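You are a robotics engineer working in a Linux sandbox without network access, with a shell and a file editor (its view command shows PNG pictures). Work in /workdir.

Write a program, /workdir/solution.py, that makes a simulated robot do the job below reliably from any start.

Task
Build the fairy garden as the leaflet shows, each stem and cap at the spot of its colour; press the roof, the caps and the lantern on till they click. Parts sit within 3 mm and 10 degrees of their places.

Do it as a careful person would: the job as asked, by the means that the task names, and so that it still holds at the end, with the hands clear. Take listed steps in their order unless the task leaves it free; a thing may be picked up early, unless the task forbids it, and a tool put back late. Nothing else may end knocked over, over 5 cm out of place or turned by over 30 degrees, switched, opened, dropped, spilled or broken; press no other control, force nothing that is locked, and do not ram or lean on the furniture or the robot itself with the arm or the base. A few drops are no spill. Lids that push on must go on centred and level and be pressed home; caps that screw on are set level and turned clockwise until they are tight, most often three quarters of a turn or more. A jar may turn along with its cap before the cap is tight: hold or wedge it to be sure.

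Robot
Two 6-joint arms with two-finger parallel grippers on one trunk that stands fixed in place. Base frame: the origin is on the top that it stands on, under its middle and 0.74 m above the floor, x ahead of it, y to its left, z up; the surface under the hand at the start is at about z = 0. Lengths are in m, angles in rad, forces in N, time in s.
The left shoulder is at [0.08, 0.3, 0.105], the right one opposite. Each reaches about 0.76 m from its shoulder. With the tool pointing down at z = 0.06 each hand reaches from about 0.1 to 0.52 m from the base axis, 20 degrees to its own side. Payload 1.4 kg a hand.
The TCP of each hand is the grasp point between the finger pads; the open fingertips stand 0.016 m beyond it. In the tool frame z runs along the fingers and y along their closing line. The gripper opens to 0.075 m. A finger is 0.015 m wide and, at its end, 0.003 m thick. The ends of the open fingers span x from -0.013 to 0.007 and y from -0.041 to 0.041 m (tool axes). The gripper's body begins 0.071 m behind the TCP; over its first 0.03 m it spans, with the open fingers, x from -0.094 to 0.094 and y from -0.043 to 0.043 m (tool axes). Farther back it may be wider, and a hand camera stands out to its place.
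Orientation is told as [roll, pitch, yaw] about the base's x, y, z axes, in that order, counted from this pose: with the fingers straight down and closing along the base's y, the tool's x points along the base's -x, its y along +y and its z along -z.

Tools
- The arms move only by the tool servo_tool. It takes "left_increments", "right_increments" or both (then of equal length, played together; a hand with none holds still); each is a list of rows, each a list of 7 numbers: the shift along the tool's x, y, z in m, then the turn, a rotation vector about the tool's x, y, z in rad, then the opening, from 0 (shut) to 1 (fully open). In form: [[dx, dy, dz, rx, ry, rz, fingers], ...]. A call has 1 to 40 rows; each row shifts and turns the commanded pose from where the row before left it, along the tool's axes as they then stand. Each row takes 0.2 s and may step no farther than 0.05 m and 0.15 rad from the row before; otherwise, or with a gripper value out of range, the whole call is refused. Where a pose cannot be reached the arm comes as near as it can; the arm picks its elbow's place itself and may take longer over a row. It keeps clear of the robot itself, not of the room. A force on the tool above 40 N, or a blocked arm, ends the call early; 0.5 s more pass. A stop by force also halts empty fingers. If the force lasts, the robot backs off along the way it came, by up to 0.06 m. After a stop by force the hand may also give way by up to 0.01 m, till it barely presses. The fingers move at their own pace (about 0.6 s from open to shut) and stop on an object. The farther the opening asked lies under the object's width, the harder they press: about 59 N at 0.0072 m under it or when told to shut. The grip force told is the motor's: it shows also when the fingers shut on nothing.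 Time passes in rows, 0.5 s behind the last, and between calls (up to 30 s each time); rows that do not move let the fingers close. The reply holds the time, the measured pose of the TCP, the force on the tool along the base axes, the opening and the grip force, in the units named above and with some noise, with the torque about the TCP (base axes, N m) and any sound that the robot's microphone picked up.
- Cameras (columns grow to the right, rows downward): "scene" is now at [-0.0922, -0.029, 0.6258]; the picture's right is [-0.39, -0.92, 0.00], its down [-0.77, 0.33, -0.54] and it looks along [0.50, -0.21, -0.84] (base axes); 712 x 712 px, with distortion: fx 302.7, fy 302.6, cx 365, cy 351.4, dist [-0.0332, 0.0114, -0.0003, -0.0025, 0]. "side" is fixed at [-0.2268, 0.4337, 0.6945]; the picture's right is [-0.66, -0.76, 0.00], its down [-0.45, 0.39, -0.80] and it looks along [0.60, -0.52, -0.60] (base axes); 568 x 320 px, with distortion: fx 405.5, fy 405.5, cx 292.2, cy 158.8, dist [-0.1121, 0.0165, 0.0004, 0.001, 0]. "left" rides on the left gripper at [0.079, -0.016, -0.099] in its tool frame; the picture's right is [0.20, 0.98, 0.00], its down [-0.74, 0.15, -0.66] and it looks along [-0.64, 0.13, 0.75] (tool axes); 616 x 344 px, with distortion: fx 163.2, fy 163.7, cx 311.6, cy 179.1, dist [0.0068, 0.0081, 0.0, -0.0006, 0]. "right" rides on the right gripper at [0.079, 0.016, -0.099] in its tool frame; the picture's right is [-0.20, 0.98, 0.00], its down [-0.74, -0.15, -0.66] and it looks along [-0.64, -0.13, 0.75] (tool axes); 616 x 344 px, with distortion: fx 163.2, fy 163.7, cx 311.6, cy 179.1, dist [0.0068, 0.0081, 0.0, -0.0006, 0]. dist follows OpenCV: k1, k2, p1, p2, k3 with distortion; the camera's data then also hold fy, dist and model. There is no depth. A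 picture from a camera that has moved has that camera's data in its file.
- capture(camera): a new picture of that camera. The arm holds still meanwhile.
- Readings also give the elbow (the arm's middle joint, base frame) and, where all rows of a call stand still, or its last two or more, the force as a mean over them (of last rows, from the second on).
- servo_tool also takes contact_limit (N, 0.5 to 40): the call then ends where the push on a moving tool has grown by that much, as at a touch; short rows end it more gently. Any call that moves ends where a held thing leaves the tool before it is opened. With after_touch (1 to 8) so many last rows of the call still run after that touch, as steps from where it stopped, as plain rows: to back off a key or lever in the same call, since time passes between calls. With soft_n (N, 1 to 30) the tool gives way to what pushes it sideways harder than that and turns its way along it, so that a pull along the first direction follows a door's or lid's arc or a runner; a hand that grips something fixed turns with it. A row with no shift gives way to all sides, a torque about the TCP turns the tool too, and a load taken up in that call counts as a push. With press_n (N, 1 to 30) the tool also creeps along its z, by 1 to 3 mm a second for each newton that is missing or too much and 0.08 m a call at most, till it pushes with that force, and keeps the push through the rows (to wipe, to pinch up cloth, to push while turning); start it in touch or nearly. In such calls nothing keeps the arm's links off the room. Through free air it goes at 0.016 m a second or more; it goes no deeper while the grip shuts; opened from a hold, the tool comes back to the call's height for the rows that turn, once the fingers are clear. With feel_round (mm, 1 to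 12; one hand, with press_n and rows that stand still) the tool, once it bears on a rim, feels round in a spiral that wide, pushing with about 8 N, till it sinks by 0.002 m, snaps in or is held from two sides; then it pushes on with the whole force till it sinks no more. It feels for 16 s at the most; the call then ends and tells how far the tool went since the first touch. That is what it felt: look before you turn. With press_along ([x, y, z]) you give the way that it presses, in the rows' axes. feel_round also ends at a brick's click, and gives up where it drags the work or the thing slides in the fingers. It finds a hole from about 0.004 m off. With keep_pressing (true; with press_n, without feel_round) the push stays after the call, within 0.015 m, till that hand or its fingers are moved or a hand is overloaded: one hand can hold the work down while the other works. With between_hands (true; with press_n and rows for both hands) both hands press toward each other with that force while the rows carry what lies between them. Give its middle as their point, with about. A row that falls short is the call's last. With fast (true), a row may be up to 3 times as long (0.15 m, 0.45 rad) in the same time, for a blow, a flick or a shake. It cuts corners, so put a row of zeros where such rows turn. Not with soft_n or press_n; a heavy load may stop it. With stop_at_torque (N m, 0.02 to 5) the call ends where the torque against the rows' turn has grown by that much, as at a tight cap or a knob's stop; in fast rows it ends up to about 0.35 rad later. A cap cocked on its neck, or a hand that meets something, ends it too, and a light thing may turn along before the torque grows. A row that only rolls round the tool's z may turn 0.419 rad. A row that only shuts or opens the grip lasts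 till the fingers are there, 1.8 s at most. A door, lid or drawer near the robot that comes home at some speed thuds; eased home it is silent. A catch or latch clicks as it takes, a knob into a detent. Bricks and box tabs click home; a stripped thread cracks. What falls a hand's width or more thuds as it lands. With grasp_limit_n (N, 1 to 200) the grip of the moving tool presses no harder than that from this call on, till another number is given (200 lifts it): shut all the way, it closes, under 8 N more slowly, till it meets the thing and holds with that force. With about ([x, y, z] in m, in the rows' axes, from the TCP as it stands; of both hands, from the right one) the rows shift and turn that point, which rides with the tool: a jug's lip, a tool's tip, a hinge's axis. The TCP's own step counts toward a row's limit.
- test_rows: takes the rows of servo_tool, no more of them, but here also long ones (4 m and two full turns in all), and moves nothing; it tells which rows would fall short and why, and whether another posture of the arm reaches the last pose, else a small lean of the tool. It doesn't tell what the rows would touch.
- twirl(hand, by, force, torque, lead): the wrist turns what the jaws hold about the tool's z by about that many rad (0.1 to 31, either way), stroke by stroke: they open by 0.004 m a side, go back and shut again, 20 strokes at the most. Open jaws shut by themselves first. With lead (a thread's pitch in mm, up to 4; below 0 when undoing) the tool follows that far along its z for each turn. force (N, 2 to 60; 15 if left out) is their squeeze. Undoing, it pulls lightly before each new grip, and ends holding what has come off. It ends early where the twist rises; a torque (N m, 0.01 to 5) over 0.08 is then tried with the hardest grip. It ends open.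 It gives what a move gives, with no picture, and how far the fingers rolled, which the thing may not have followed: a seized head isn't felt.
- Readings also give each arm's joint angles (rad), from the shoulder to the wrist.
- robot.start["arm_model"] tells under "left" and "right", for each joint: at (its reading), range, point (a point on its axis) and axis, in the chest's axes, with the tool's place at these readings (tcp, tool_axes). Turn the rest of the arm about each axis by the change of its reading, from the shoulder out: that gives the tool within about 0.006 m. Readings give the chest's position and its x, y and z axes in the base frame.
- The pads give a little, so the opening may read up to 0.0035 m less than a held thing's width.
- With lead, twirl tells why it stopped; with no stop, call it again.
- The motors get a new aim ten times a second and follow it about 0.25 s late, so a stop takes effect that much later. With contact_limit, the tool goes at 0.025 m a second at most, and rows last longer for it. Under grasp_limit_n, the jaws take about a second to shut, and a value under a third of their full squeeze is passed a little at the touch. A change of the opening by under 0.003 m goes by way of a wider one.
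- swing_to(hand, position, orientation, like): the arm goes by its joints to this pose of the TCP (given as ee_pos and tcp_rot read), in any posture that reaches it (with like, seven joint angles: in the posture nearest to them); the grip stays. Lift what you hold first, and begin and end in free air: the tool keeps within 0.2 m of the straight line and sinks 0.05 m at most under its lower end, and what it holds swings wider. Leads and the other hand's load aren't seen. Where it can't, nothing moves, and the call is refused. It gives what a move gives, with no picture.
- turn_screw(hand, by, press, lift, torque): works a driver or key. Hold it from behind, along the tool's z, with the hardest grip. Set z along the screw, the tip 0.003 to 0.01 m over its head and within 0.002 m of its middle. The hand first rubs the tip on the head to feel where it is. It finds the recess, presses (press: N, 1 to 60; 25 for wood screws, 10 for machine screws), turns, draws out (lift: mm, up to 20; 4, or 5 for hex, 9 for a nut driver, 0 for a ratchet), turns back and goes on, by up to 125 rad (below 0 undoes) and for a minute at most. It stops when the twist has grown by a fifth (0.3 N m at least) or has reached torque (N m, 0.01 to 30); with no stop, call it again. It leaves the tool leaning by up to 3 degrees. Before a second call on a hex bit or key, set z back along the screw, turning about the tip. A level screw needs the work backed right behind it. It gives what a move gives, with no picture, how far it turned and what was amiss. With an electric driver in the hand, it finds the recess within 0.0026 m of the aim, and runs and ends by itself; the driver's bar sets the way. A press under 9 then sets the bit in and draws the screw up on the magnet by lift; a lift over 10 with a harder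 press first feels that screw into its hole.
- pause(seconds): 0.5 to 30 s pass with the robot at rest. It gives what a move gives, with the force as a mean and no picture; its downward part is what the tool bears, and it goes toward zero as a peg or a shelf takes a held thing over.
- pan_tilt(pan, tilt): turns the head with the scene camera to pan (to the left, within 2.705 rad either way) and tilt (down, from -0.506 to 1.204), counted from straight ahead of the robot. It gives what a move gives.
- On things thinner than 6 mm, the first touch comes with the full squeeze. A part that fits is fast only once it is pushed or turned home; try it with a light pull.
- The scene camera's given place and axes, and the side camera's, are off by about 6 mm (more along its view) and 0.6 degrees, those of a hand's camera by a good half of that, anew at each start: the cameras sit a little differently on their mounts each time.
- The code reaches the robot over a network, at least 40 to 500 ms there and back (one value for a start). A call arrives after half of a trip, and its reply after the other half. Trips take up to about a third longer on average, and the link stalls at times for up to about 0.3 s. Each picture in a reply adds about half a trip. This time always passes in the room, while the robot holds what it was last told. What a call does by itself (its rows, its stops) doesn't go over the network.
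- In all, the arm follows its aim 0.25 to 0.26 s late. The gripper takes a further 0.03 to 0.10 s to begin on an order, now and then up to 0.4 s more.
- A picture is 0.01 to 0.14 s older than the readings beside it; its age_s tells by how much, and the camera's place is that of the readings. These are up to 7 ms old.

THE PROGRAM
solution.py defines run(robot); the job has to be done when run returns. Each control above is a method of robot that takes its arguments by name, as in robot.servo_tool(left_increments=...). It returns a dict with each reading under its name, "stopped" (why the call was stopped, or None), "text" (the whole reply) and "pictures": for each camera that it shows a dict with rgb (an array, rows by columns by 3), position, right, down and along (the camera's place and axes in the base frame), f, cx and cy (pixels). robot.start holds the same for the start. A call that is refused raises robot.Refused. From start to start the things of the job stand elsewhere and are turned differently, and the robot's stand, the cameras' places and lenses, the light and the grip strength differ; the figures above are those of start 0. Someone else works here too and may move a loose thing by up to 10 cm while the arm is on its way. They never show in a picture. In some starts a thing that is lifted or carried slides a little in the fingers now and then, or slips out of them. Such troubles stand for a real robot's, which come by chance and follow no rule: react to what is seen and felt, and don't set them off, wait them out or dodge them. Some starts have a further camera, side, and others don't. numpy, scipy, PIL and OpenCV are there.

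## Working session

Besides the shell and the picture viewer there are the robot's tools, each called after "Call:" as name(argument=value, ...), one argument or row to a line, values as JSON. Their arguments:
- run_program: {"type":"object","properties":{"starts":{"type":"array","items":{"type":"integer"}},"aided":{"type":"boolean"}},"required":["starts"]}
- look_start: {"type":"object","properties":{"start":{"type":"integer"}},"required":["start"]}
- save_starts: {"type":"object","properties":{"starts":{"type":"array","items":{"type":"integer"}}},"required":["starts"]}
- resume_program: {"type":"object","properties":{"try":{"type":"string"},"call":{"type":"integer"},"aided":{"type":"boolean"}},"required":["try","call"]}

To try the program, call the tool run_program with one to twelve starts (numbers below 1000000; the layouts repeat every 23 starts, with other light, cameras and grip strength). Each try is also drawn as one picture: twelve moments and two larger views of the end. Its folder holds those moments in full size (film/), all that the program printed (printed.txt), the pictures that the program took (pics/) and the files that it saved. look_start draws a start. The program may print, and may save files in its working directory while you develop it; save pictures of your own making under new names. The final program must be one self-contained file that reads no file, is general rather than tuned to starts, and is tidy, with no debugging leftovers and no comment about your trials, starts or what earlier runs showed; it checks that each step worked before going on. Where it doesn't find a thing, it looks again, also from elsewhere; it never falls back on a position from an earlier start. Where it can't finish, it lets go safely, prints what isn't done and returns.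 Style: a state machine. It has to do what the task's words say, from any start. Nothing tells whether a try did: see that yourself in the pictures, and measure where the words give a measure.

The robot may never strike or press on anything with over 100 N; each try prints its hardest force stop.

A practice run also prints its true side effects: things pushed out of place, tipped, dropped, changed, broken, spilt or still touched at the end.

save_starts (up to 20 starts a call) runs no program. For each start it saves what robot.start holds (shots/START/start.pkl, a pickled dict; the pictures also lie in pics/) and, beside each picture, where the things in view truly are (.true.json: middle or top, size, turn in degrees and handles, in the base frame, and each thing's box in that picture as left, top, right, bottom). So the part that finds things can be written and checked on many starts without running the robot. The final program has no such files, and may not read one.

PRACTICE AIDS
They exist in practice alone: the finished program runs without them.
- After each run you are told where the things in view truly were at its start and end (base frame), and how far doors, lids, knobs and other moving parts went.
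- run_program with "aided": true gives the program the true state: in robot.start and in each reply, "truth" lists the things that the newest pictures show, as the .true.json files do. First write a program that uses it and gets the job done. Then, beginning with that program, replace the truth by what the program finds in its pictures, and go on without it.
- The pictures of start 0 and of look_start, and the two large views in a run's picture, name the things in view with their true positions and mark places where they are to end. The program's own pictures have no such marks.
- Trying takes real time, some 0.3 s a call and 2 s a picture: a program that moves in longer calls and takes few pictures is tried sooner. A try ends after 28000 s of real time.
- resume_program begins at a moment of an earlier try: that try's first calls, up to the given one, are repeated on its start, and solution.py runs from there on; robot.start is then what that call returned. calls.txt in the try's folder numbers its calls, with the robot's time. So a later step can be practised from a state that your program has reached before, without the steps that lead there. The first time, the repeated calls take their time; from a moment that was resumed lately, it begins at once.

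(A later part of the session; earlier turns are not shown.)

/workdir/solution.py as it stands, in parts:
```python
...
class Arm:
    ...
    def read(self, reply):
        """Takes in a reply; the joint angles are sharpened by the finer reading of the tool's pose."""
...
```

```bash
cd /workdir && cat src/70_job.py | tail -n +341
```

```text
        arm.grip, self.draws = grip.width + 0.009, self.draws + 1
        self.travel(arm, grip.pick.way(start @ grip.hold)[2])
        self.sight_board()
        tool = self.board @ HANDLE.goal @ grip.hold
        self.go_down(grip.pick, tool, HOVER)
        arm.settle(shift(*-HOVER * arm.arc(PAD)[0]) @ tool @ shift(-0.002), leeway(1.2, 2, 1, 2), PAD)
        arm.dip(HOVER + HANDLE.lead + 0.002, PAD)
        arm.set_grip(0)
        if abs(arm.opening - grip.width) < 0.005:
            arm.haul(away)
        arm.set_grip(grip.width + 0.009)
        self.go_up(grip.place)
        self.sight_board()
        return self.draw_board

    def choose(self):
        for parts in self.table.steps:
            waiting = [part for part in parts if part.seat is None and len(part.failures) + part.moves < MOST_ATTEMPTS
                       and (part.after is None or part.after.seat is not None)]
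            if waiting:
                self.part, self.grip, self.setbacks = min(waiting, key=lambda part: len(part.failures)), None, 0
                return self.seek if self.part.pose is None else self.plan
        self.part = self.grip = None
        return self.inspect

    def seek(self):
        table = self.table
        places = [part.last_place for part in table.parts if part.pose is None and part.last_place is not None]
        if self.part.racked and table.rack is not None:
            places.append(table.rack[:3, 3])
        if places:
            ring = np.pad(np.r_[0.04 * circle(6), 0.1 * circle(12)], ((0, 0), (0, 1)))
            views = [self.look(posture) for posture in self.best_views(np.concatenate([ring + place for place in places]), 3)]
            table.find_parts(views + [self.overview()], everywhere=False)
        if self.part.pose is None:
            views = self.look_round()
            self.tuck(self.arm)
            table.find_parts(views + [self.overview()])
        if self.part.pose is None:
            self.part.moves += 2
            raise Trouble("not found")
        return self.plan

    def plan(self):
        part = self.part
        self.spot, self.grip = None, self.last_grip(part, part.pose) if part.stands() or part.racked else None
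        if self.grip is None:
            self.spot, self.grip = self.stopover(part)
        return self.make_room if self.grip is None else self.get_ready

    def make_room(self):
        """Moves the nearest loose part away, if it is such parts that keep the fingers off."""
        part = self.part
        away = {other: norm(other.pose[:3, 3] - part.pose[:3, 3]) - other.radius for other in self.table.parts
                if other is not part and other.pose is not None and other.seat is None}
        near = sorted((other for other in away if away[other] < 0.11), key=away.get)
        if part.failures and self.stopover(part, near)[1]:
            for other in near:
                self.spot, self.grip = self.stopover(other)
                if self.grip:
                    self.part, part.moves = other, part.moves + 1
                    return self.get_ready
        if part.failures:
            part.doubt()
        raise Trouble("no way to grip it")

    def get_ready(self):
        LOG("grip", name=self.part.name, score=self.grip.score, hold=self.grip.hold, side=self.grip.arm.side, spot=self.spot, rooms=(self.grip.pick.room, self.grip.place.room), roll=self.grip.roll, start=self.part.pose)  #dev
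        if self.grip.arm is not self.arm:
            self.tuck(self.arm)
            self.arm = self.grip.arm
        return self.approach if self.arm.calibrated else self.calibrate

    def approach(self):
        part, table, grip, arm = self.part, self.table, self.grip, self.arm
        arm.grip = grip.pick.opening
        self.travel(arm, grip.pick.way(part.pose @ grip.onset)[2])
        before, view = part.pose, arm.picture()
        if not table.review(view, part):
            part.moves += 0.5
            return self.seek if part.moves < MOST_ATTEMPTS else self.choose
        table.match_stance(part, view)
        LOG("above", name=part.name, T=part.pose, old=before)  #dev
        change = between(before, part.pose)
        if norm(change[:3]) > 0.008 or norm(change[3:]) > 0.15:
            part.moves += 0.5
            return self.plan if part.moves < MOST_ATTEMPTS else self.choose
        return self.grasp

    def grasp(self):
        part, grip, arm = self.part, self.grip, self.arm
        tool = part.pose @ grip.onset
        self.go_down(grip.pick, tool, 0.001)
        if arm.tool()[2, 3] - tool[2, 3] > 0.009:
            raise Trouble("something is in the fingers' way")
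        if arm.settle(tool, leeway(1.2, 1, 0.7, 1.2), PAD, 3) > 1.8 and arm.settle(tool, leeway(2.2, 1.8, 1.3, 2.2), PAD) > 1.6:
            raise Trouble("the fingers don't get round it")
        arm.set_grip(0)
        LOG("grasp", name=part.name, old=tool, tool=arm.tool(), opening=arm.opening)  #dev
        if not -0.006 < arm.opening - grip.width < 0.004 or arm.opening < 0.001:
            if part.failures or not part.stands():
                part.doubt()
            raise Trouble("not gripped")
        view = arm.picture()
        tool, pinch = view.pose @ arm.hand, part.pose @ grip.pinch
        squared = between(pinch, tool @ inverse(grip.hold) @ grip.pinch) * [0, 1, 0, 1, 0, part.flat_sided or part.period == 60]
        self.held = inverse(tool) @ pinch @ step(squared) @ inverse(grip.pinch)
        self.held, _ = self.fit_held(view, self.in_hand())
        self.go_up(grip.pick)
        return self.carry

    def carry(self):
        part, grip, arm = self.part, self.grip, self.arm
        self.travel(arm, grip.place.way(self.goal(self.table.board) @ inverse(self.held))[2])
        if self.spot is not None:
            return self.set_down
        view = self.sight_board()
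        self.check_held(view)
        self.mouth, arm.clicked = Mouth(part, unit(part.pose[:3, 3] - view.pose[:3, 3]) @ self.board[:3, :3]), False
        self.go_down(grip.place, self.goal(self.board) @ inverse(self.held), part.lead + HOVER + 0.001)
        return self.align

    def hover(self, rounds):
        """Holds the part so that the shoulder will lower it onto the likeliest place of its peg, ring or slot."""
        part, arm, foot = self.part, self.arm, self.held[:3, 3]
        way, turn = arm.arc(foot)
        slant = np.eye(6)
        slant[:2, 2] = way[:2]
        weights = leeway(0.55 * part.play / MM, 1.5, 1, 0.5 if part.flat_sided else 2) @ slant
        touching = arm.line(self.goal(self.board @ shift(*self.mouth.aim + part.lead * UP)) @ inverse(self.held))[-1]
        return arm.settle(arm.tool(touching - HOVER * turn), weights, foot, rounds)

    def offset(self):
        """Where the held part seems to be from its goal, in the garden base's axes."""
        return (inverse(self.board @ self.part.goal) @ self.arm.tool() @ self.held)[:3, 3]

    def height(self):
        """How far the held part is over its goal."""
        return self.offset()[2] - self.mouth.aim[2]

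    def align(self):
        self.hover(2)
        view = self.sight_board()
        if self.mouth.misses == 0:
            self.held, _ = self.fit_held(view, self.in_hand() / 100)
        self.hover(4)
        return self.probe

    def probe(self):
        part, arm, foot = self.part, self.arm, self.held[:3, 3]
        depth = np.clip(7 / (arm.chain.STIFFNESS @ arm.arc(foot)[1] ** 2), 0.004, 0.0065)
        landing = self.offset() + (self.height() - part.lead) * arm.arc(foot)[0] @ self.board[:3, :3]  #dev
        for _ in range(2):
            arm.dip(max(self.height() - part.lead, 0) + depth, foot)
            sunk = part.lead - self.height()
            LOG("probe", name=part.name, sunk=sunk, n=self.mouth.misses, landing=landing, at=self.offset(), force=arm.force, aim=self.mouth.aim, part=inverse(self.board) @ arm.tool() @ self.held, pinch=self.grip.pinch)  #dev
            if sunk > 0.0045 or arm.clicked:
                return self.press
            if sunk < 0.0015:
                break
        self.sight_board()
        chance = self.mouth.touched(self.offset(), False)
        LOG("touch", at=self.offset(), chance=chance, lead=part.lead)  #dev
        if chance > 0.35:
            return self.press
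        self.mouth.aim_anew()
        return self.back_off

    def back_off(self):
        arm = self.arm
        lift = self.part.lead + HOVER + 0.001 - self.height()
        arm.follow(arm.rise(lift, 0.004) if lift > 0.008 else [arm.q - lift * arm.arc(self.held[:3, 3])[1]])
        if self.mouth.misses >= MOST_MISSES:
            raise Trouble("it doesn't go in")
        return self.align

    def press(self):
        part, arm = self.part, self.arm
        if self.height() > 0.0015 and not arm.clicked:
            arm.follow(arm.line(shift(z=-self.height()) @ arm.tool(arm.q), 0.003))
        for force in (7, 12, 18, 25) if part.clicks else (5, 10):
            if arm.clicked or force > 12 and self.height() > 0.003 or force == 10 and self.height() < 0.0005:
                break
            arm.push(force, self.held[:3, 3])
            LOG("press", name=part.name, asked=force, force=arm.force, at=self.offset(), clicked=arm.clicked)  #dev
        arm.relax()
        if arm.clicked:
            return self.release
        self.held, _ = self.fit_held(self.sight_board(), self.in_hand() / 4)
        chance = self.mouth.touched(self.offset(), True)
        LOG("seated", at=self.offset(), chance=chance)  #dev
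        if chance > 0.5 and not part.clicks:
            return self.release
        self.mouth.aim_anew(aside=0.1 < chance < 0.5)
        return self.back_off

    def set_down(self):
        arm, tool = self.arm, self.goal(self.table.board) @ inverse(self.held)
        self.go_down(self.grip.place, tool, HOVER)
        arm.settle(shift(z=HOVER) @ tool, leeway(4, 2, 1, 4), PAD)
        arm.dip(arm.tool()[2, 3] - tool[2, 3] + 0.003, PAD)
        return self.release

    def release(self):
        part, table, arm = self.part, self.table, self.arm
        if self.spot is None:
            part.pose, part.seat = self.goal(table.board), part.goal @ self.grip.roll
        else:
            part.pose, part.moves = levelled(arm.tool() @ self.held), part.moves + 0.5
            if tilt_of(self.grip.roll) > 0.1:
                part.lose()
        self.held = None
        arm.set_grip(self.grip.place.opening)
        self.go_up(self.grip.place)
        return self.verify if self.spot is None else self.choose

    def verify(self):
        if not self.sits(self.part, self.sight_board()) and self.missing([self.part], 3):
            self.part.lose()
            raise Trouble("it isn't in its place")
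        return self.choose

    def recover(self):
        """After a trouble: lifts the hand out, and goes on by what it still holds."""
        part, arm = self.part, self.arm
        if self.held is not None:
            arm.set_grip(0)
            if arm.opening < 0.001:
                part.pose, self.held = arm.tool() @ self.held, None
                part.lose()
        if self.held is None and arm.grip == 0:
            arm.set_grip(min(arm.opening + 0.012, FULL_OPENING))
        self.lift_out()
        return self.find_room if not self.surveyed else self.choose if self.held is None else self.put_aside

    def follow_board(self):
        self.lift_out()
        return self.carry

    def put_aside(self):
        part, grip, solids = self.part, self.grip, self.solids(self.arm, [self.part])
        turns = np.radians(ALL_ROUND)
        for place in self.table.free_spots(part)[self.setbacks - 1:]:
            spots = np.array([flat(*place, yaw_of(self.table.board) + turn) for turn in turns])
            reach = Reach(self.arm, spots @ grip.roll @ inverse(self.held), grip.width, grip.place.lift, 0, solids)
            best = np.argmax(reach.score - abs(wrap(turns)))
            if np.isfinite(reach.score[best]):
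                self.spot, grip.place = spots[best], reach.berth(best)
                return self.carry
        return self.let_go

    def let_go(self):
        """The last resort: lowers the held part on the spot till it bears on something, and opens the fingers."""
        part, arm = self.part, self.arm
        for _ in range(40):
            before = arm.tool()[2, 3]
            arm.dip(0.006, PAD)
            if before - arm.tool()[2, 3] < 0.003:
                break
        part.pose, self.held = arm.tool() @ self.held, None
        part.lose()
        return self.recover

    def inspect(self):
        self.arm.grip = FULL_OPENING
        seated = [part for part in self.table.parts if part.seat is not None]
        gone = self.missing(seated, 4) if seated and not self.setbacks else []
        for part in gone:
            part.lose()
            part.failures.append(None)
        return self.choose if gone else self.finish

    def finish(self):
        self.tuck(self.arm)
        return self.report

    def report(self):
        left = [part.name for part in self.table.parts if part.seat is None]
        print("not done: " + ", ".join(left) if left else "the garden is built")

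    def after_trouble(self, trouble):
        """The state that follows one that has failed."""
        LOG("trouble", text=str(trouble))  #dev
        print(f"{self.part.name if self.part else 'garden'}: {trouble}")
        self.setbacks += 1
        if self.part:
            self.part.failures.append(self.grip)
        if self.setbacks > 7:
            return self.report
        if self.setbacks > 4 and self.held is not None:
            return self.let_go
        return self.follow_board if isinstance(trouble, Shifted) else self.recover


def run(robot):
    job = Job(robot)
    state = job.find_room
    while state:
        LOG("state", state=state.__name__, name=job.part and job.part.name)  #dev
        try:
            state = state()
        except (Trouble, robot.Refused, ValueError) as trouble:
            if isinstance(trouble, ValueError): import traceback; print(traceback.format_exc()[-400:])  #dev
            state = job.after_trouble(trouble)
```

```bash
cd /workdir && cat dev/rec.py; grep -n "LOG\|#dev\|open(\|pickle\|truth" solution.py; awk 'length>132' solution.py | wc -l; python3 -c "
import ast,re
s=open('solution.py').read()
t=ast.parse(s)
import collections
words=collections.Counter(re.findall(r'[A-Za-z_][A-Za-z_0-9]*',s))
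names=set()
for n in ast.walk(t):
    if isinstance(n,(ast.FunctionDef,ast.ClassDef)): names.add(n.name)
    if isinstance(n,ast.Name) and isinstance(n.ctx,ast.Store): names.add(n.id)
    if isinstance(n,ast.Attribute) and isinstance(n.ctx,ast.Store): names.add(n.attr)
    if isinstance(n,ast.arg): names.add(n.arg)
print([n for n in names if words[n]==1])
"; grep -n "#" solution.py | grep -v -- "-----"
```

```text
# dev tail: records every call (without pixels) so that a try can be replayed offline
import pickle as _pk,time as _tm,traceback as _tb
_run=run;_CAP=2300
class Recorder:
    def __init__(s,robot):
        s.r=robot;s.start=robot.start;s.Refused=robot.Refused;s.f=open('rec.pkl','wb');s.n=0;s.put('start',{},robot.start)
    def put(s,name,kw,r):
        r=dict(r);r['pictures']={k:{a:b for a,b in p.items() if a!='rgb'} for k,p in (r.get('pictures') or {}).items()}
        _pk.dump((s.n,name,kw,r),s.f);s.f.flush();s.n+=1
        if r.get('clock',0)>_CAP: raise TimeoutError()
    def __getattr__(s,name):
        def f(**kw):
            try: r=getattr(s.r,name)(**kw)
            except s.Refused as e: s.put(name,kw,dict(refused=str(e),text=str(e),stopped=None));raise
            s.put(name,kw,r);return r
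        return f
def LOG(tag,**k): _pk.dump(dict(k,tag=tag,call=_R.n-1),_L);_L.flush()
def run(robot):
    globals()['_L']=open('log.pkl','wb')
    t=_tm.process_time();R=Recorder(robot);globals()['_R']=R
    try: _run(R)
    except TimeoutError: print('cap')
    except Exception: print(_tb.format_exc()[-500:])
    print('cpu %.0f calls %d'%(_tm.process_time()-t,R.n))
0
[]
160:    # Expected size of each error: foot shift and tilt, joint zeros, sag, play, camera mount.
426:# Colours as they look beside the table, which counts as (1, 1, 1).
537:    # Light: a level that depends on the way a face turns, and a slowly changing shade.
714:# The share of a picture's contrast that a part's plain shape explains, where it is not about 0.62.
796:# The bar between the bridge's slots serves as a handle for the garden base.
1045:# Sections of a finger, from root to tip: z, least and most x, and the inner and outer face's y.
1049:# Balls that fill the links at the zero posture: link, x, z and radius.
1174:    # How far a joint trails its aim: by itself, for each N m that it bears, and after a brisk move.
1520:# The hand can't work nearer than this to its arm's foot.
```

```bash
cd /workdir && cat src/50_arm.py src/55_grip.py
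```

```text
# ---------------------------------------------------------------- moving a soft arm

class Trouble(Exception):
    """A step didn't work out."""


class Shifted(Trouble):
    """The garden base has been moved under a part on its way there."""


def leeway(aside, up, tilt, turn):
    """Turns a pose's offset into shares of what is allowed, which is given in millimetres and degrees."""
    return np.diag(np.diag(sigmas(aside, aside, up, tilt, tilt, turn)) ** -0.5)


class Arm:
    """Drives one arm by joint angles, making up for the friction in its joints."""

    # How far a joint trails its aim: by itself, for each N m that it bears, and after a brisk move.
    FRICTION = np.array([[7, 2, 9, 8, 11, 13], [0, 3.7, 2, 3.4, 0, 0], [0, 0, 2, 8, 6, 5]]) / 1000
    DROOP = np.array([0, 2.3, 3.4, 0, 0, 0]) / 1000
    RUN_UP = np.array([10, 10, 11, 12, 12, 12]) / 1000
    SCATTER = np.array([1, 1, 1.6, 1, 0.7, 1]) / 1000
    PLAY = 0.0015

    def __init__(self, robot, side):
        self.robot, self.side = robot, side
        self.chain = Chain(side, robot.start["arm_model"][side]["range"])
        self.body = Body(self.chain)
        self.q, self.lag, self.clicked = None, np.zeros(6), False
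        self.read(robot.start)
        self.aim, self.rows_left, self.grip = self.chain.forward(self.q), 0, FULL_OPENING
        self.trim = np.zeros((2, 6))
        self.lens = View(robot.start["pictures"][side])
        self.chain.mount = inverse(self.chain.forward(self.q)) @ self.lens.told
        self.hand = inverse(self.chain.mount)
        self.mark_hand(self.lens)
        self.sightings, self.calibrated = [], False

    def read(self, reply):
        """Takes in a reply; the joint angles are sharpened by the finer reading of the tool's pose."""
        q = np.delete(reply[self.side + "_joint angles"], 2)
        told = tool_pose(reply[self.side + "_ee_pos"], *reply[self.side + "_tcp_rot"])
        T = self.chain.forward(q)
        weights = np.array([6, 6, 6, 1, 1, 1])
        gap = np.r_[told[:3, 3] - T[:3, 3], rotvec(told[:3, :3] @ T[:3, :3].T)] * weights
        J = self.chain.jacobian(q) * weights[:, None]
        q += np.linalg.solve(J.T @ J + np.eye(6), J.T @ gap)
        if self.q is not None:
            self.lag = np.where(abs(q - self.q) > 1.5 * self.PLAY, np.sign(q - self.q), self.lag)
        self.q, self.opening = q, reply[self.side + "_opening"]
        self.clicked |= "snap" in str(reply.get("heard"))
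        self.force = np.array(reply[self.side + "_contact_force"])  #dev

    def tool(self, q=None):
        """Where the fingers truly are, now or at the joint angles q."""
        return (self.chain.camera(self.q, self.lag) if q is None else self.chain.camera(q)) @ self.hand

    def solve(self, T):
        """Joint angles that truly bring the fingers to T (one pose or many); NaN out of reach."""
        q = self.chain.backward(T)
        for _ in range(3):
            known = np.nan_to_num(q)
            q = self.chain.backward(T @ inverse(self.tool(known)) @ self.chain.forward(known)) + 0 * q[..., 1:2]
        return q

    def anchor(self):
        """Gives the arm a known aim where it stands: rows count from the last aim, and their errors add up."""
        q = np.clip(self.q - self.DROOP, self.chain.low + 0.03, self.chain.high - 0.03)
        aim = self.chain.forward(q)
        angles = Rotation.from_matrix(aim[:3, :3] @ TOOL_DOWN).as_euler("xyz")
        try:
            self.read(self.robot.swing_to(hand=self.side, position=aim[:3, 3].tolist(), orientation=angles.tolist(),
                                          like=np.insert(q, 2, 0).tolist()))
            self.aim, self.rows_left = aim, 40
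        except self.robot.Refused:
            self.rows_left = 1

    def send(self, aims):
        """Runs through joint aims; raises Trouble where the robot stops the arm."""
        rows = []
        for q in aims:
            T = self.chain.forward(np.clip(q - self.DROOP, self.chain.low + 0.01, self.chain.high - 0.01))
            whole = between(self.aim, T)
            for left in range(int(max(norm(whole[:3]) / 0.049, norm(whole[3:]) / 0.148)) + 1, 0, -1):
                row = (between(self.aim, T) / left).round(4)
                rows.append(row.tolist() + [self.grip / FULL_OPENING])
                self.aim = self.aim @ step(row)
        self.rows_left -= len(rows)
        for first in range(0, len(rows), 40):
            reply = self.robot.servo_tool(**{self.side + "_increments": rows[first:first + 40]})
            self.read(reply)
            if reply["stopped"] or "out of reach" in reply["text"]:
                self.aim, self.rows_left = self.chain.forward(self.q), 0
                if reply["stopped"]:
                    raise Trouble(reply["stopped"])
                self.anchor()
                break

    def drag(self, q, pace=1.0):
        """How far the joints trail their aims when they come up to q by steps of `pace`."""
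        alone, by_load, by_pace = self.FRICTION
        return alone + by_load * abs(self.chain.burden(q)) + by_pace * np.minimum(abs(pace) / 0.02, 1)

    def follow(self, path):
        """Runs through joint angles, each joint's aim leading it by its friction."""
        if self.rows_left <= 0:
            self.anchor()
        aims, last, lead = [], self.q, np.zeros(6)
        for q in path:
            lead = np.clip(lead + (q - last) / 0.003, -1, 1)
            aims.append(q + lead * self.drag(q, q - last))
            last = q
        self.send(aims + [aims[-1], aims[-1], last])
        self.lag = np.where(abs(lead) == 1, lead, self.lag)
        LOG("follow", e=self.q - last, lead=lead, q=last)  #dev
        if norm(between(self.chain.forward(last), self.chain.forward(self.q))[:3]) > 0.014:
            raise Trouble("the arm was held up")

    def line(self, T, pace=0.015, start=None):
        """Joint angles along the straight way to T."""
        start = self.tool(self.q) if start is None else start
        whole = between(start, T)
        count = int(max(norm(whole[:3]) / pace, norm(whole[3:]) / 0.12)) + 1
        path = self.solve(np.array([start @ step(whole * (i + 1) / count) for i in range(count)]))
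        if self.chain.margin(path).min() < 0:
            raise Trouble("out of reach")
        return list(path)

    def rise(self, height, pace):
        """Joint angles that lift the tool: straight up where the arm can, else by the shoulder alone."""
        path, count = [self.q], int(height / pace) + 1
        for _ in range(count):
            q = self.solve(shift(z=height / count) @ self.tool(path[-1]))
            free = self.chain.margin(q) > 0.02 and self.body.own_room(q, self.opening) > 0
            path.append(q if free else path[-1] - height / count * self.arc(PAD)[1])
        return path[1:]

    def sweep(self, start, goal):
        """Joint angles along the straight way in joint space."""
        tools = self.chain.forward(np.linspace(start, goal, 9))
        steps = np.array([between(a, b) for a, b in zip(tools, tools[1:])])
        count = int(8 * max(norm(steps[:, :3]).max() / 0.04, norm(steps[:, 3:]).max() / 0.13)) + 1
        return list(np.linspace(start, goal, count + 1)[1:])

    def arc(self, point):
        """How a point of the tool moves while the shoulder alone lowers it by one unit, and the shoulder's turn for that."""
        way = self.chain.jacobian(self.q, point)[:3, 1]
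        return way / -way[2], np.eye(6)[1] / -way[2]

    def dip(self, depth, point):
        """Lowers the tool softly by the shoulder alone, while friction holds the other joints."""
        turn = self.arc(point)[1]
        aims = [self.q + turn * each + np.sign(turn) * self.drag(self.q) for each in np.linspace(0.002, depth, 5)]
        self.send(aims + aims[-1:])

    def push(self, force, point):
        """Presses a point of the tool straight down."""
        aim = self.chain.pressing(self.q, force, point)
        self.send([(self.q + aim) / 2, aim, aim])

    def haul(self, away):
        """Slides what the fingers grip over the table, pushing a little harder whenever it stays put."""
        start, way, gone, force = self.tool(self.q), unit(away), 0.0, 4
        while gone < norm(away) and force < 28:
            q = self.line(shift(*way * (gone + 0.01)) @ start)[-1]
            self.send([q + force * way @ self.chain.jacobian(q, PAD)[:3] / self.chain.STIFFNESS] * 3)
            gone, before = (apply(self.tool(self.q), PAD) - apply(start, PAD)) @ way, gone
            force += max(2 - (gone - before) / 0.003, -3)
        self.relax()

    def relax(self):
        self.send([self.q, self.q])

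    def settle(self, T, weights, point=(0.0, 0.0, 0.0), rounds=4):
        """Nudges a few joints at a time, each with a run-up from above, till a point of the tool is where T puts it.

        Returns the share of the leeway by which it is still off.
        """
        for left in range(rounds, -1, -1):
            now = self.tool()
            gap = weights @ np.r_[apply(T, point) - apply(now, point), rotvec(T[:3, :3] @ now[:3, :3].T)]
            if abs(gap).max() < 1 or not left:
                return abs(gap).max()
            if self.rows_left <= 0:
                self.anchor()
            J = self.chain.jacobian(self.q, point)
            choices = np.indices([2] * 6).reshape(6, -1).T[1:]
            effects = weights @ J * choices[:, None]
            turns = np.linalg.pinv(effects) @ gap
            rests = abs(gap - (effects @ turns[..., None])[..., 0])
            best = np.argmin((0.3 * rests ** 2 + 8 * np.maximum(rests - 0.7, 0) ** 2 + effects ** 2 @ self.SCATTER ** 2).sum(1))
            way = choices[best] * np.where(J[2] > 0.01, -1, 1)
            goal = self.q + turns[best] + choices[best] * (way - self.lag) * self.chain.errors[15:21]
            index, drag = ((way > 0).astype(int), np.arange(6)), self.drag(self.q)
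            back, ahead = goal - way * (drag + self.RUN_UP + abs(self.trim[index])), goal + way * (drag + self.trim[index])
            before = self.q  #dev
            self.send([back, back, ahead, ahead, ahead, goal])
            self.lag = np.where(way, way, self.lag)
            LOG("nudge", gap=gap, way=way, wanted=goal - before, e=self.q - goal, trim=self.trim[index], q=goal)  #dev
            self.trim[index] = np.clip(self.trim[index] + 0.4 * way * (goal - self.q), -0.007, 0.007)

        self.grip = float(opening)
        self.send([self.q] * 5)

    def picture(self):
        """A new view of the hand camera, with what the hand hides marked in it."""
        view = View(self.robot.capture(camera=self.side)["pictures"][self.side], self.lens.white)
        view.q, view.lag = self.chain.backward(view.told @ inverse(self.chain.mount)), self.lag
        view.pose = self.chain.camera(view.q, view.lag)
        self.mark_hand(view)
        return view

    def mark_hand(self, view):
        hand = Drawing(view, hand_shape(self.opening), view.pose @ self.hand, 3, fine=1)
        view.bare[hand.window] = cv2.erode(hand.depth, np.ones((5, 5)))
        view.hide([])


# ---------------------------------------------------------------- choosing a grip

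GAPS = np.array([0.011, 0.0075, 0.005])
HEADROOM = 0.078


def holds_on(part, start, turns, width, tips):
    """The poses, in a part's frame, in which the tool can close on it where it stands or lies."""
    middle = apply(start, (tips + 0.006) * UP)
    low = max(middle[2] - 0.006, apply(start, part.cloud)[:, 2].min() + 0.0005)
    turns = [turn for turn in np.radians(turns) if abs(np.cos(turn) * start[2, 1]) < 0.05] or np.radians([90, 270])
    leans = [tool_pose(0, 0, pitch) @ shift(*-PAD) for pitch in np.linspace(0.9, -0.9, 13 if len(turns) > 2 else 37)]
    leans = np.array([shift(z=-apply(T, FINGERTIPS)[:, 2].min()) @ T for T in leans])
    holds = np.reshape([inverse(start) @ flat(*middle[:2], yaw_of(start) + turn, low) @ leans for turn in turns], (-1, 4, 4))
    x, y, z = np.moveaxis(carry(inverse(holds), part.cloud), -1, 0) / MM
    by_fingers = (z < 16) & (x > np.interp(z, FINGER[:, 0], FINGER[:, 1])) & (x < 8)
    return holds[~(by_fingers & (abs(y) > width / MM / 2 + 3)).any(1)]


def way_out(arm, tools, lift, rise):
    """Three postures from low to high: straight up by `lift`, then on up to `rise`, backwards if the tool leans far."""
    back = -tools[..., :3, 2]
    way = np.array([tools] * 3)
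    way[1:, ..., 2, 3] += lift
    way[2, ..., :3, 3] += (rise - lift) * np.where(back[..., 2:] < 0.87, back / np.maximum(back[..., 2:], 0.5), UP)
    q = arm.solve(way)
    q[2, ..., 3] = np.minimum(q[2, ..., 3], arm.chain.high[3] - 0.08)
    return q


def pinch_of(hold):
    """The frame between the pads, with y along their closing line and z along the part."""
    return pose(np.c_[np.cross(hold[:3, 1], UP), hold[:3, 1], UP], apply(hold, PAD))


class Reach:
    """How well an arm can bring its fingers down to each of many poses, round a part of some width, and press there."""

    def __init__(self, arm, tools, width, lift, ground, solids, force=0.0):
        self.arm, self.lift, self.rise = arm, lift, max(HEADROOM - ground, lift + 0.008)
        _, first, index = np.unique(tools.reshape(-1, 16).round(4) + 0, axis=0, return_index=True, return_inverse=True)
        q = way_out(arm, tools.reshape(-1, 4, 4)[first], lift, self.rise)
        margin = arm.chain.margin(q).min(0)
        strain = abs(np.nan_to_num(q[0]) - arm.chain.ZERO) @ [0, 0, 0, 0, 4, 0.5] + 0.1 / np.maximum(margin, 0.04)
        rooms, openings, left = np.full(len(first), -1.0), np.zeros(len(first)), np.flatnonzero(margin > 0.04)
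        for gap in GAPS[::-1]:
            opening = min(width + 2 * gap, FULL_OPENING)
            room = np.minimum(arm.body.room(q[:, left], solids, opening, enough=0.012).min(0), gap - 0.002)
            left, room = left[room > rooms[left]], room[room > rooms[left]]
            rooms[left], openings[left] = room, opening
            left = left[room > gap - 0.0021]
        free = rooms > 0.001
        if force and free.any():
            strain[free] += np.clip(-arm.body.own_room(arm.chain.pressing(q[0, free], force), width) / MM + 2, 0, force)
        scores = np.where(free, -24 / (rooms / MM + 1.5) - strain, -np.inf)
        self.score, self.room, self.opening = (each[index].reshape(tools.shape[:-2]) for each in (scores, rooms, openings))

    def berth(self, *index):
        return Berth(self.arm, self.opening[index], self.lift, self.rise, self.room[index])


class Berth:
    """How the hand comes down to a part, or goes up from it."""

    def __init__(self, arm, opening, lift, rise, room):
        self.arm, self.opening, self.lift, self.rise, self.room = arm, opening, lift, rise, room

    def way(self, tool):
        return way_out(self.arm, tool, self.lift, self.rise)


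class Grip:
    """A way to take a part up and set it down.

    onset, hold: the tool's pose on the part before and after the fingers shut. roll: the turn it is given where it is set.
    """

    def __init__(self, onset, hold, roll, width, pick, place, score):
        self.arm, self.onset, self.hold, self.pinch, self.roll = pick.arm, onset, hold, pinch_of(hold), roll
        self.width, self.pick, self.place, self.score = width, pick, place, score

    def likeness(self, other):
        return (self.arm is other.arm) * np.exp(-(norm(between(self.hold, other.hold)[3:]) / 0.5) ** 2)


def find_grips(arm, part, start, goal, rolls, costs, solids, slant=0.0):
    """The grips by which the arm can take the part from a pose to a goal, where it is turned by one of the rolls.

    slant: the angle at which the fingers' closing line stands to the table at first.
    """
    grips, force = [], 0 if goal[2, 3] == 0 else 14 if part.clicks else 5
    for number, (turns, width, tips) in enumerate(part.grips):
        width, tips = width * MM, tips * MM
        lifts = [max(((part.cloud - tips * UP) @ T[..., 2, :3].T).max() + 0.005, 0.025) for T in (start, rolls)]
        holds = holds_on(part, start, turns, width, tips)
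        pinches = np.reshape([pinch_of(hold) for hold in holds], (-1, 4, 4)) if slant else np.eye(4)
        onsets = pinches @ pose(rot([slant, 0, 0])) @ inverse(pinches) @ holds
        pick = Reach(arm, start @ onsets, width, lifts[0], apply(start, part.cloud)[:, 2].min(), solids)
        level = abs(holds[:, :3, 1] @ rolls[:, 2, :3].T) < 0.05
        pairs = np.argwhere(level & np.isfinite(pick.score)[:, None])
        place = Reach(arm, goal @ rolls[pairs[:, 1]] @ holds[pairs[:, 0]], width, lifts[1], goal[2, 3], solids, force)
        pitches = np.arcsin(holds[:, 2, 0].clip(-1, 1))
        ease = pick.score - 3 * abs(pitches + 0.05) - 12 * np.maximum(-pitches - 0.3, 0) ** 2 - 3 * number
        scores = place.score + ease[pairs[:, 0]] - costs[pairs[:, 1]]
        order = np.argsort(-scores)[:np.isfinite(scores).sum()]
        for n in order[np.unique(pairs[order, 0], return_index=True)[1]]:
            i, k = pairs[n]
            grips.append(Grip(onsets[i], holds[i], rolls[k], width, pick.berth(i), place.berth(n), scores[n]))
    return grips


class Mouth:
    """Where the held part would seem to be if it truly sat in its place, as its touches there show."""

    CELL = 0.00025
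    OFFSETS = (np.stack(np.indices((65, 65, 49)), -1) - [32, 32, 24]) * CELL

    def __init__(self, part, ray):
        """ray: the direction in which the camera sees the part, along which it tells least."""
        along = self.OFFSETS @ ray
        across = norm(self.OFFSETS - along[..., None] * ray)
        self.odds = (1 + (along * max(abs(ray[2]), 0.5) / 0.002) ** 2 + (across / 0.001) ** 2) ** -3
        self.part, self.aim, self.misses = part, np.zeros(3), 0

    def touched(self, place, pressed):
        """Takes in where the part seemed to come to rest. Returns the chance that it is in or, if pressed, home."""
        def near(height):
            return 0.9 / (1 + ((z - height) / 0.7) ** 2) ** 2

        lead, z = self.part.lead / MM, (place[2] - self.OFFSETS[..., 2]) / MM
        fits = 0.9 * np.exp(-(norm(place[:2] - self.OFFSETS[..., :2]) / (self.part.play + 0.0002)) ** 3)
        partway = ((z > -0.5) & (z < lead - 1)) / lead
        inside = self.odds * (fits + 0.02) * (0.85 * near(0) + 0.15 * partway if pressed else partway)
        self.odds = inside + self.odds * ((1 - fits) * near(lead - 0.3) + 0.0002)
        chance = inside[z < (3 if pressed else lead)].sum() / self.odds.sum()
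        self.odds /= self.odds.sum()
        return chance

    def aim_anew(self, aside=False):
        """Aims at the likeliest place or, to learn the height of the rim, beside it."""
        best = blur(self.odds.sum(2), 0.7 * self.part.play / self.CELL).argmax()
        self.aim = np.r_[self.OFFSETS[:, :, 0, :2].reshape(-1, 2)[best] + 0.0025 * aside, (self.odds * self.OFFSETS[..., 2]).sum()]
        self.odds = ndimage.gaussian_filter(self.odds, 0.6)
        self.misses += 1
```

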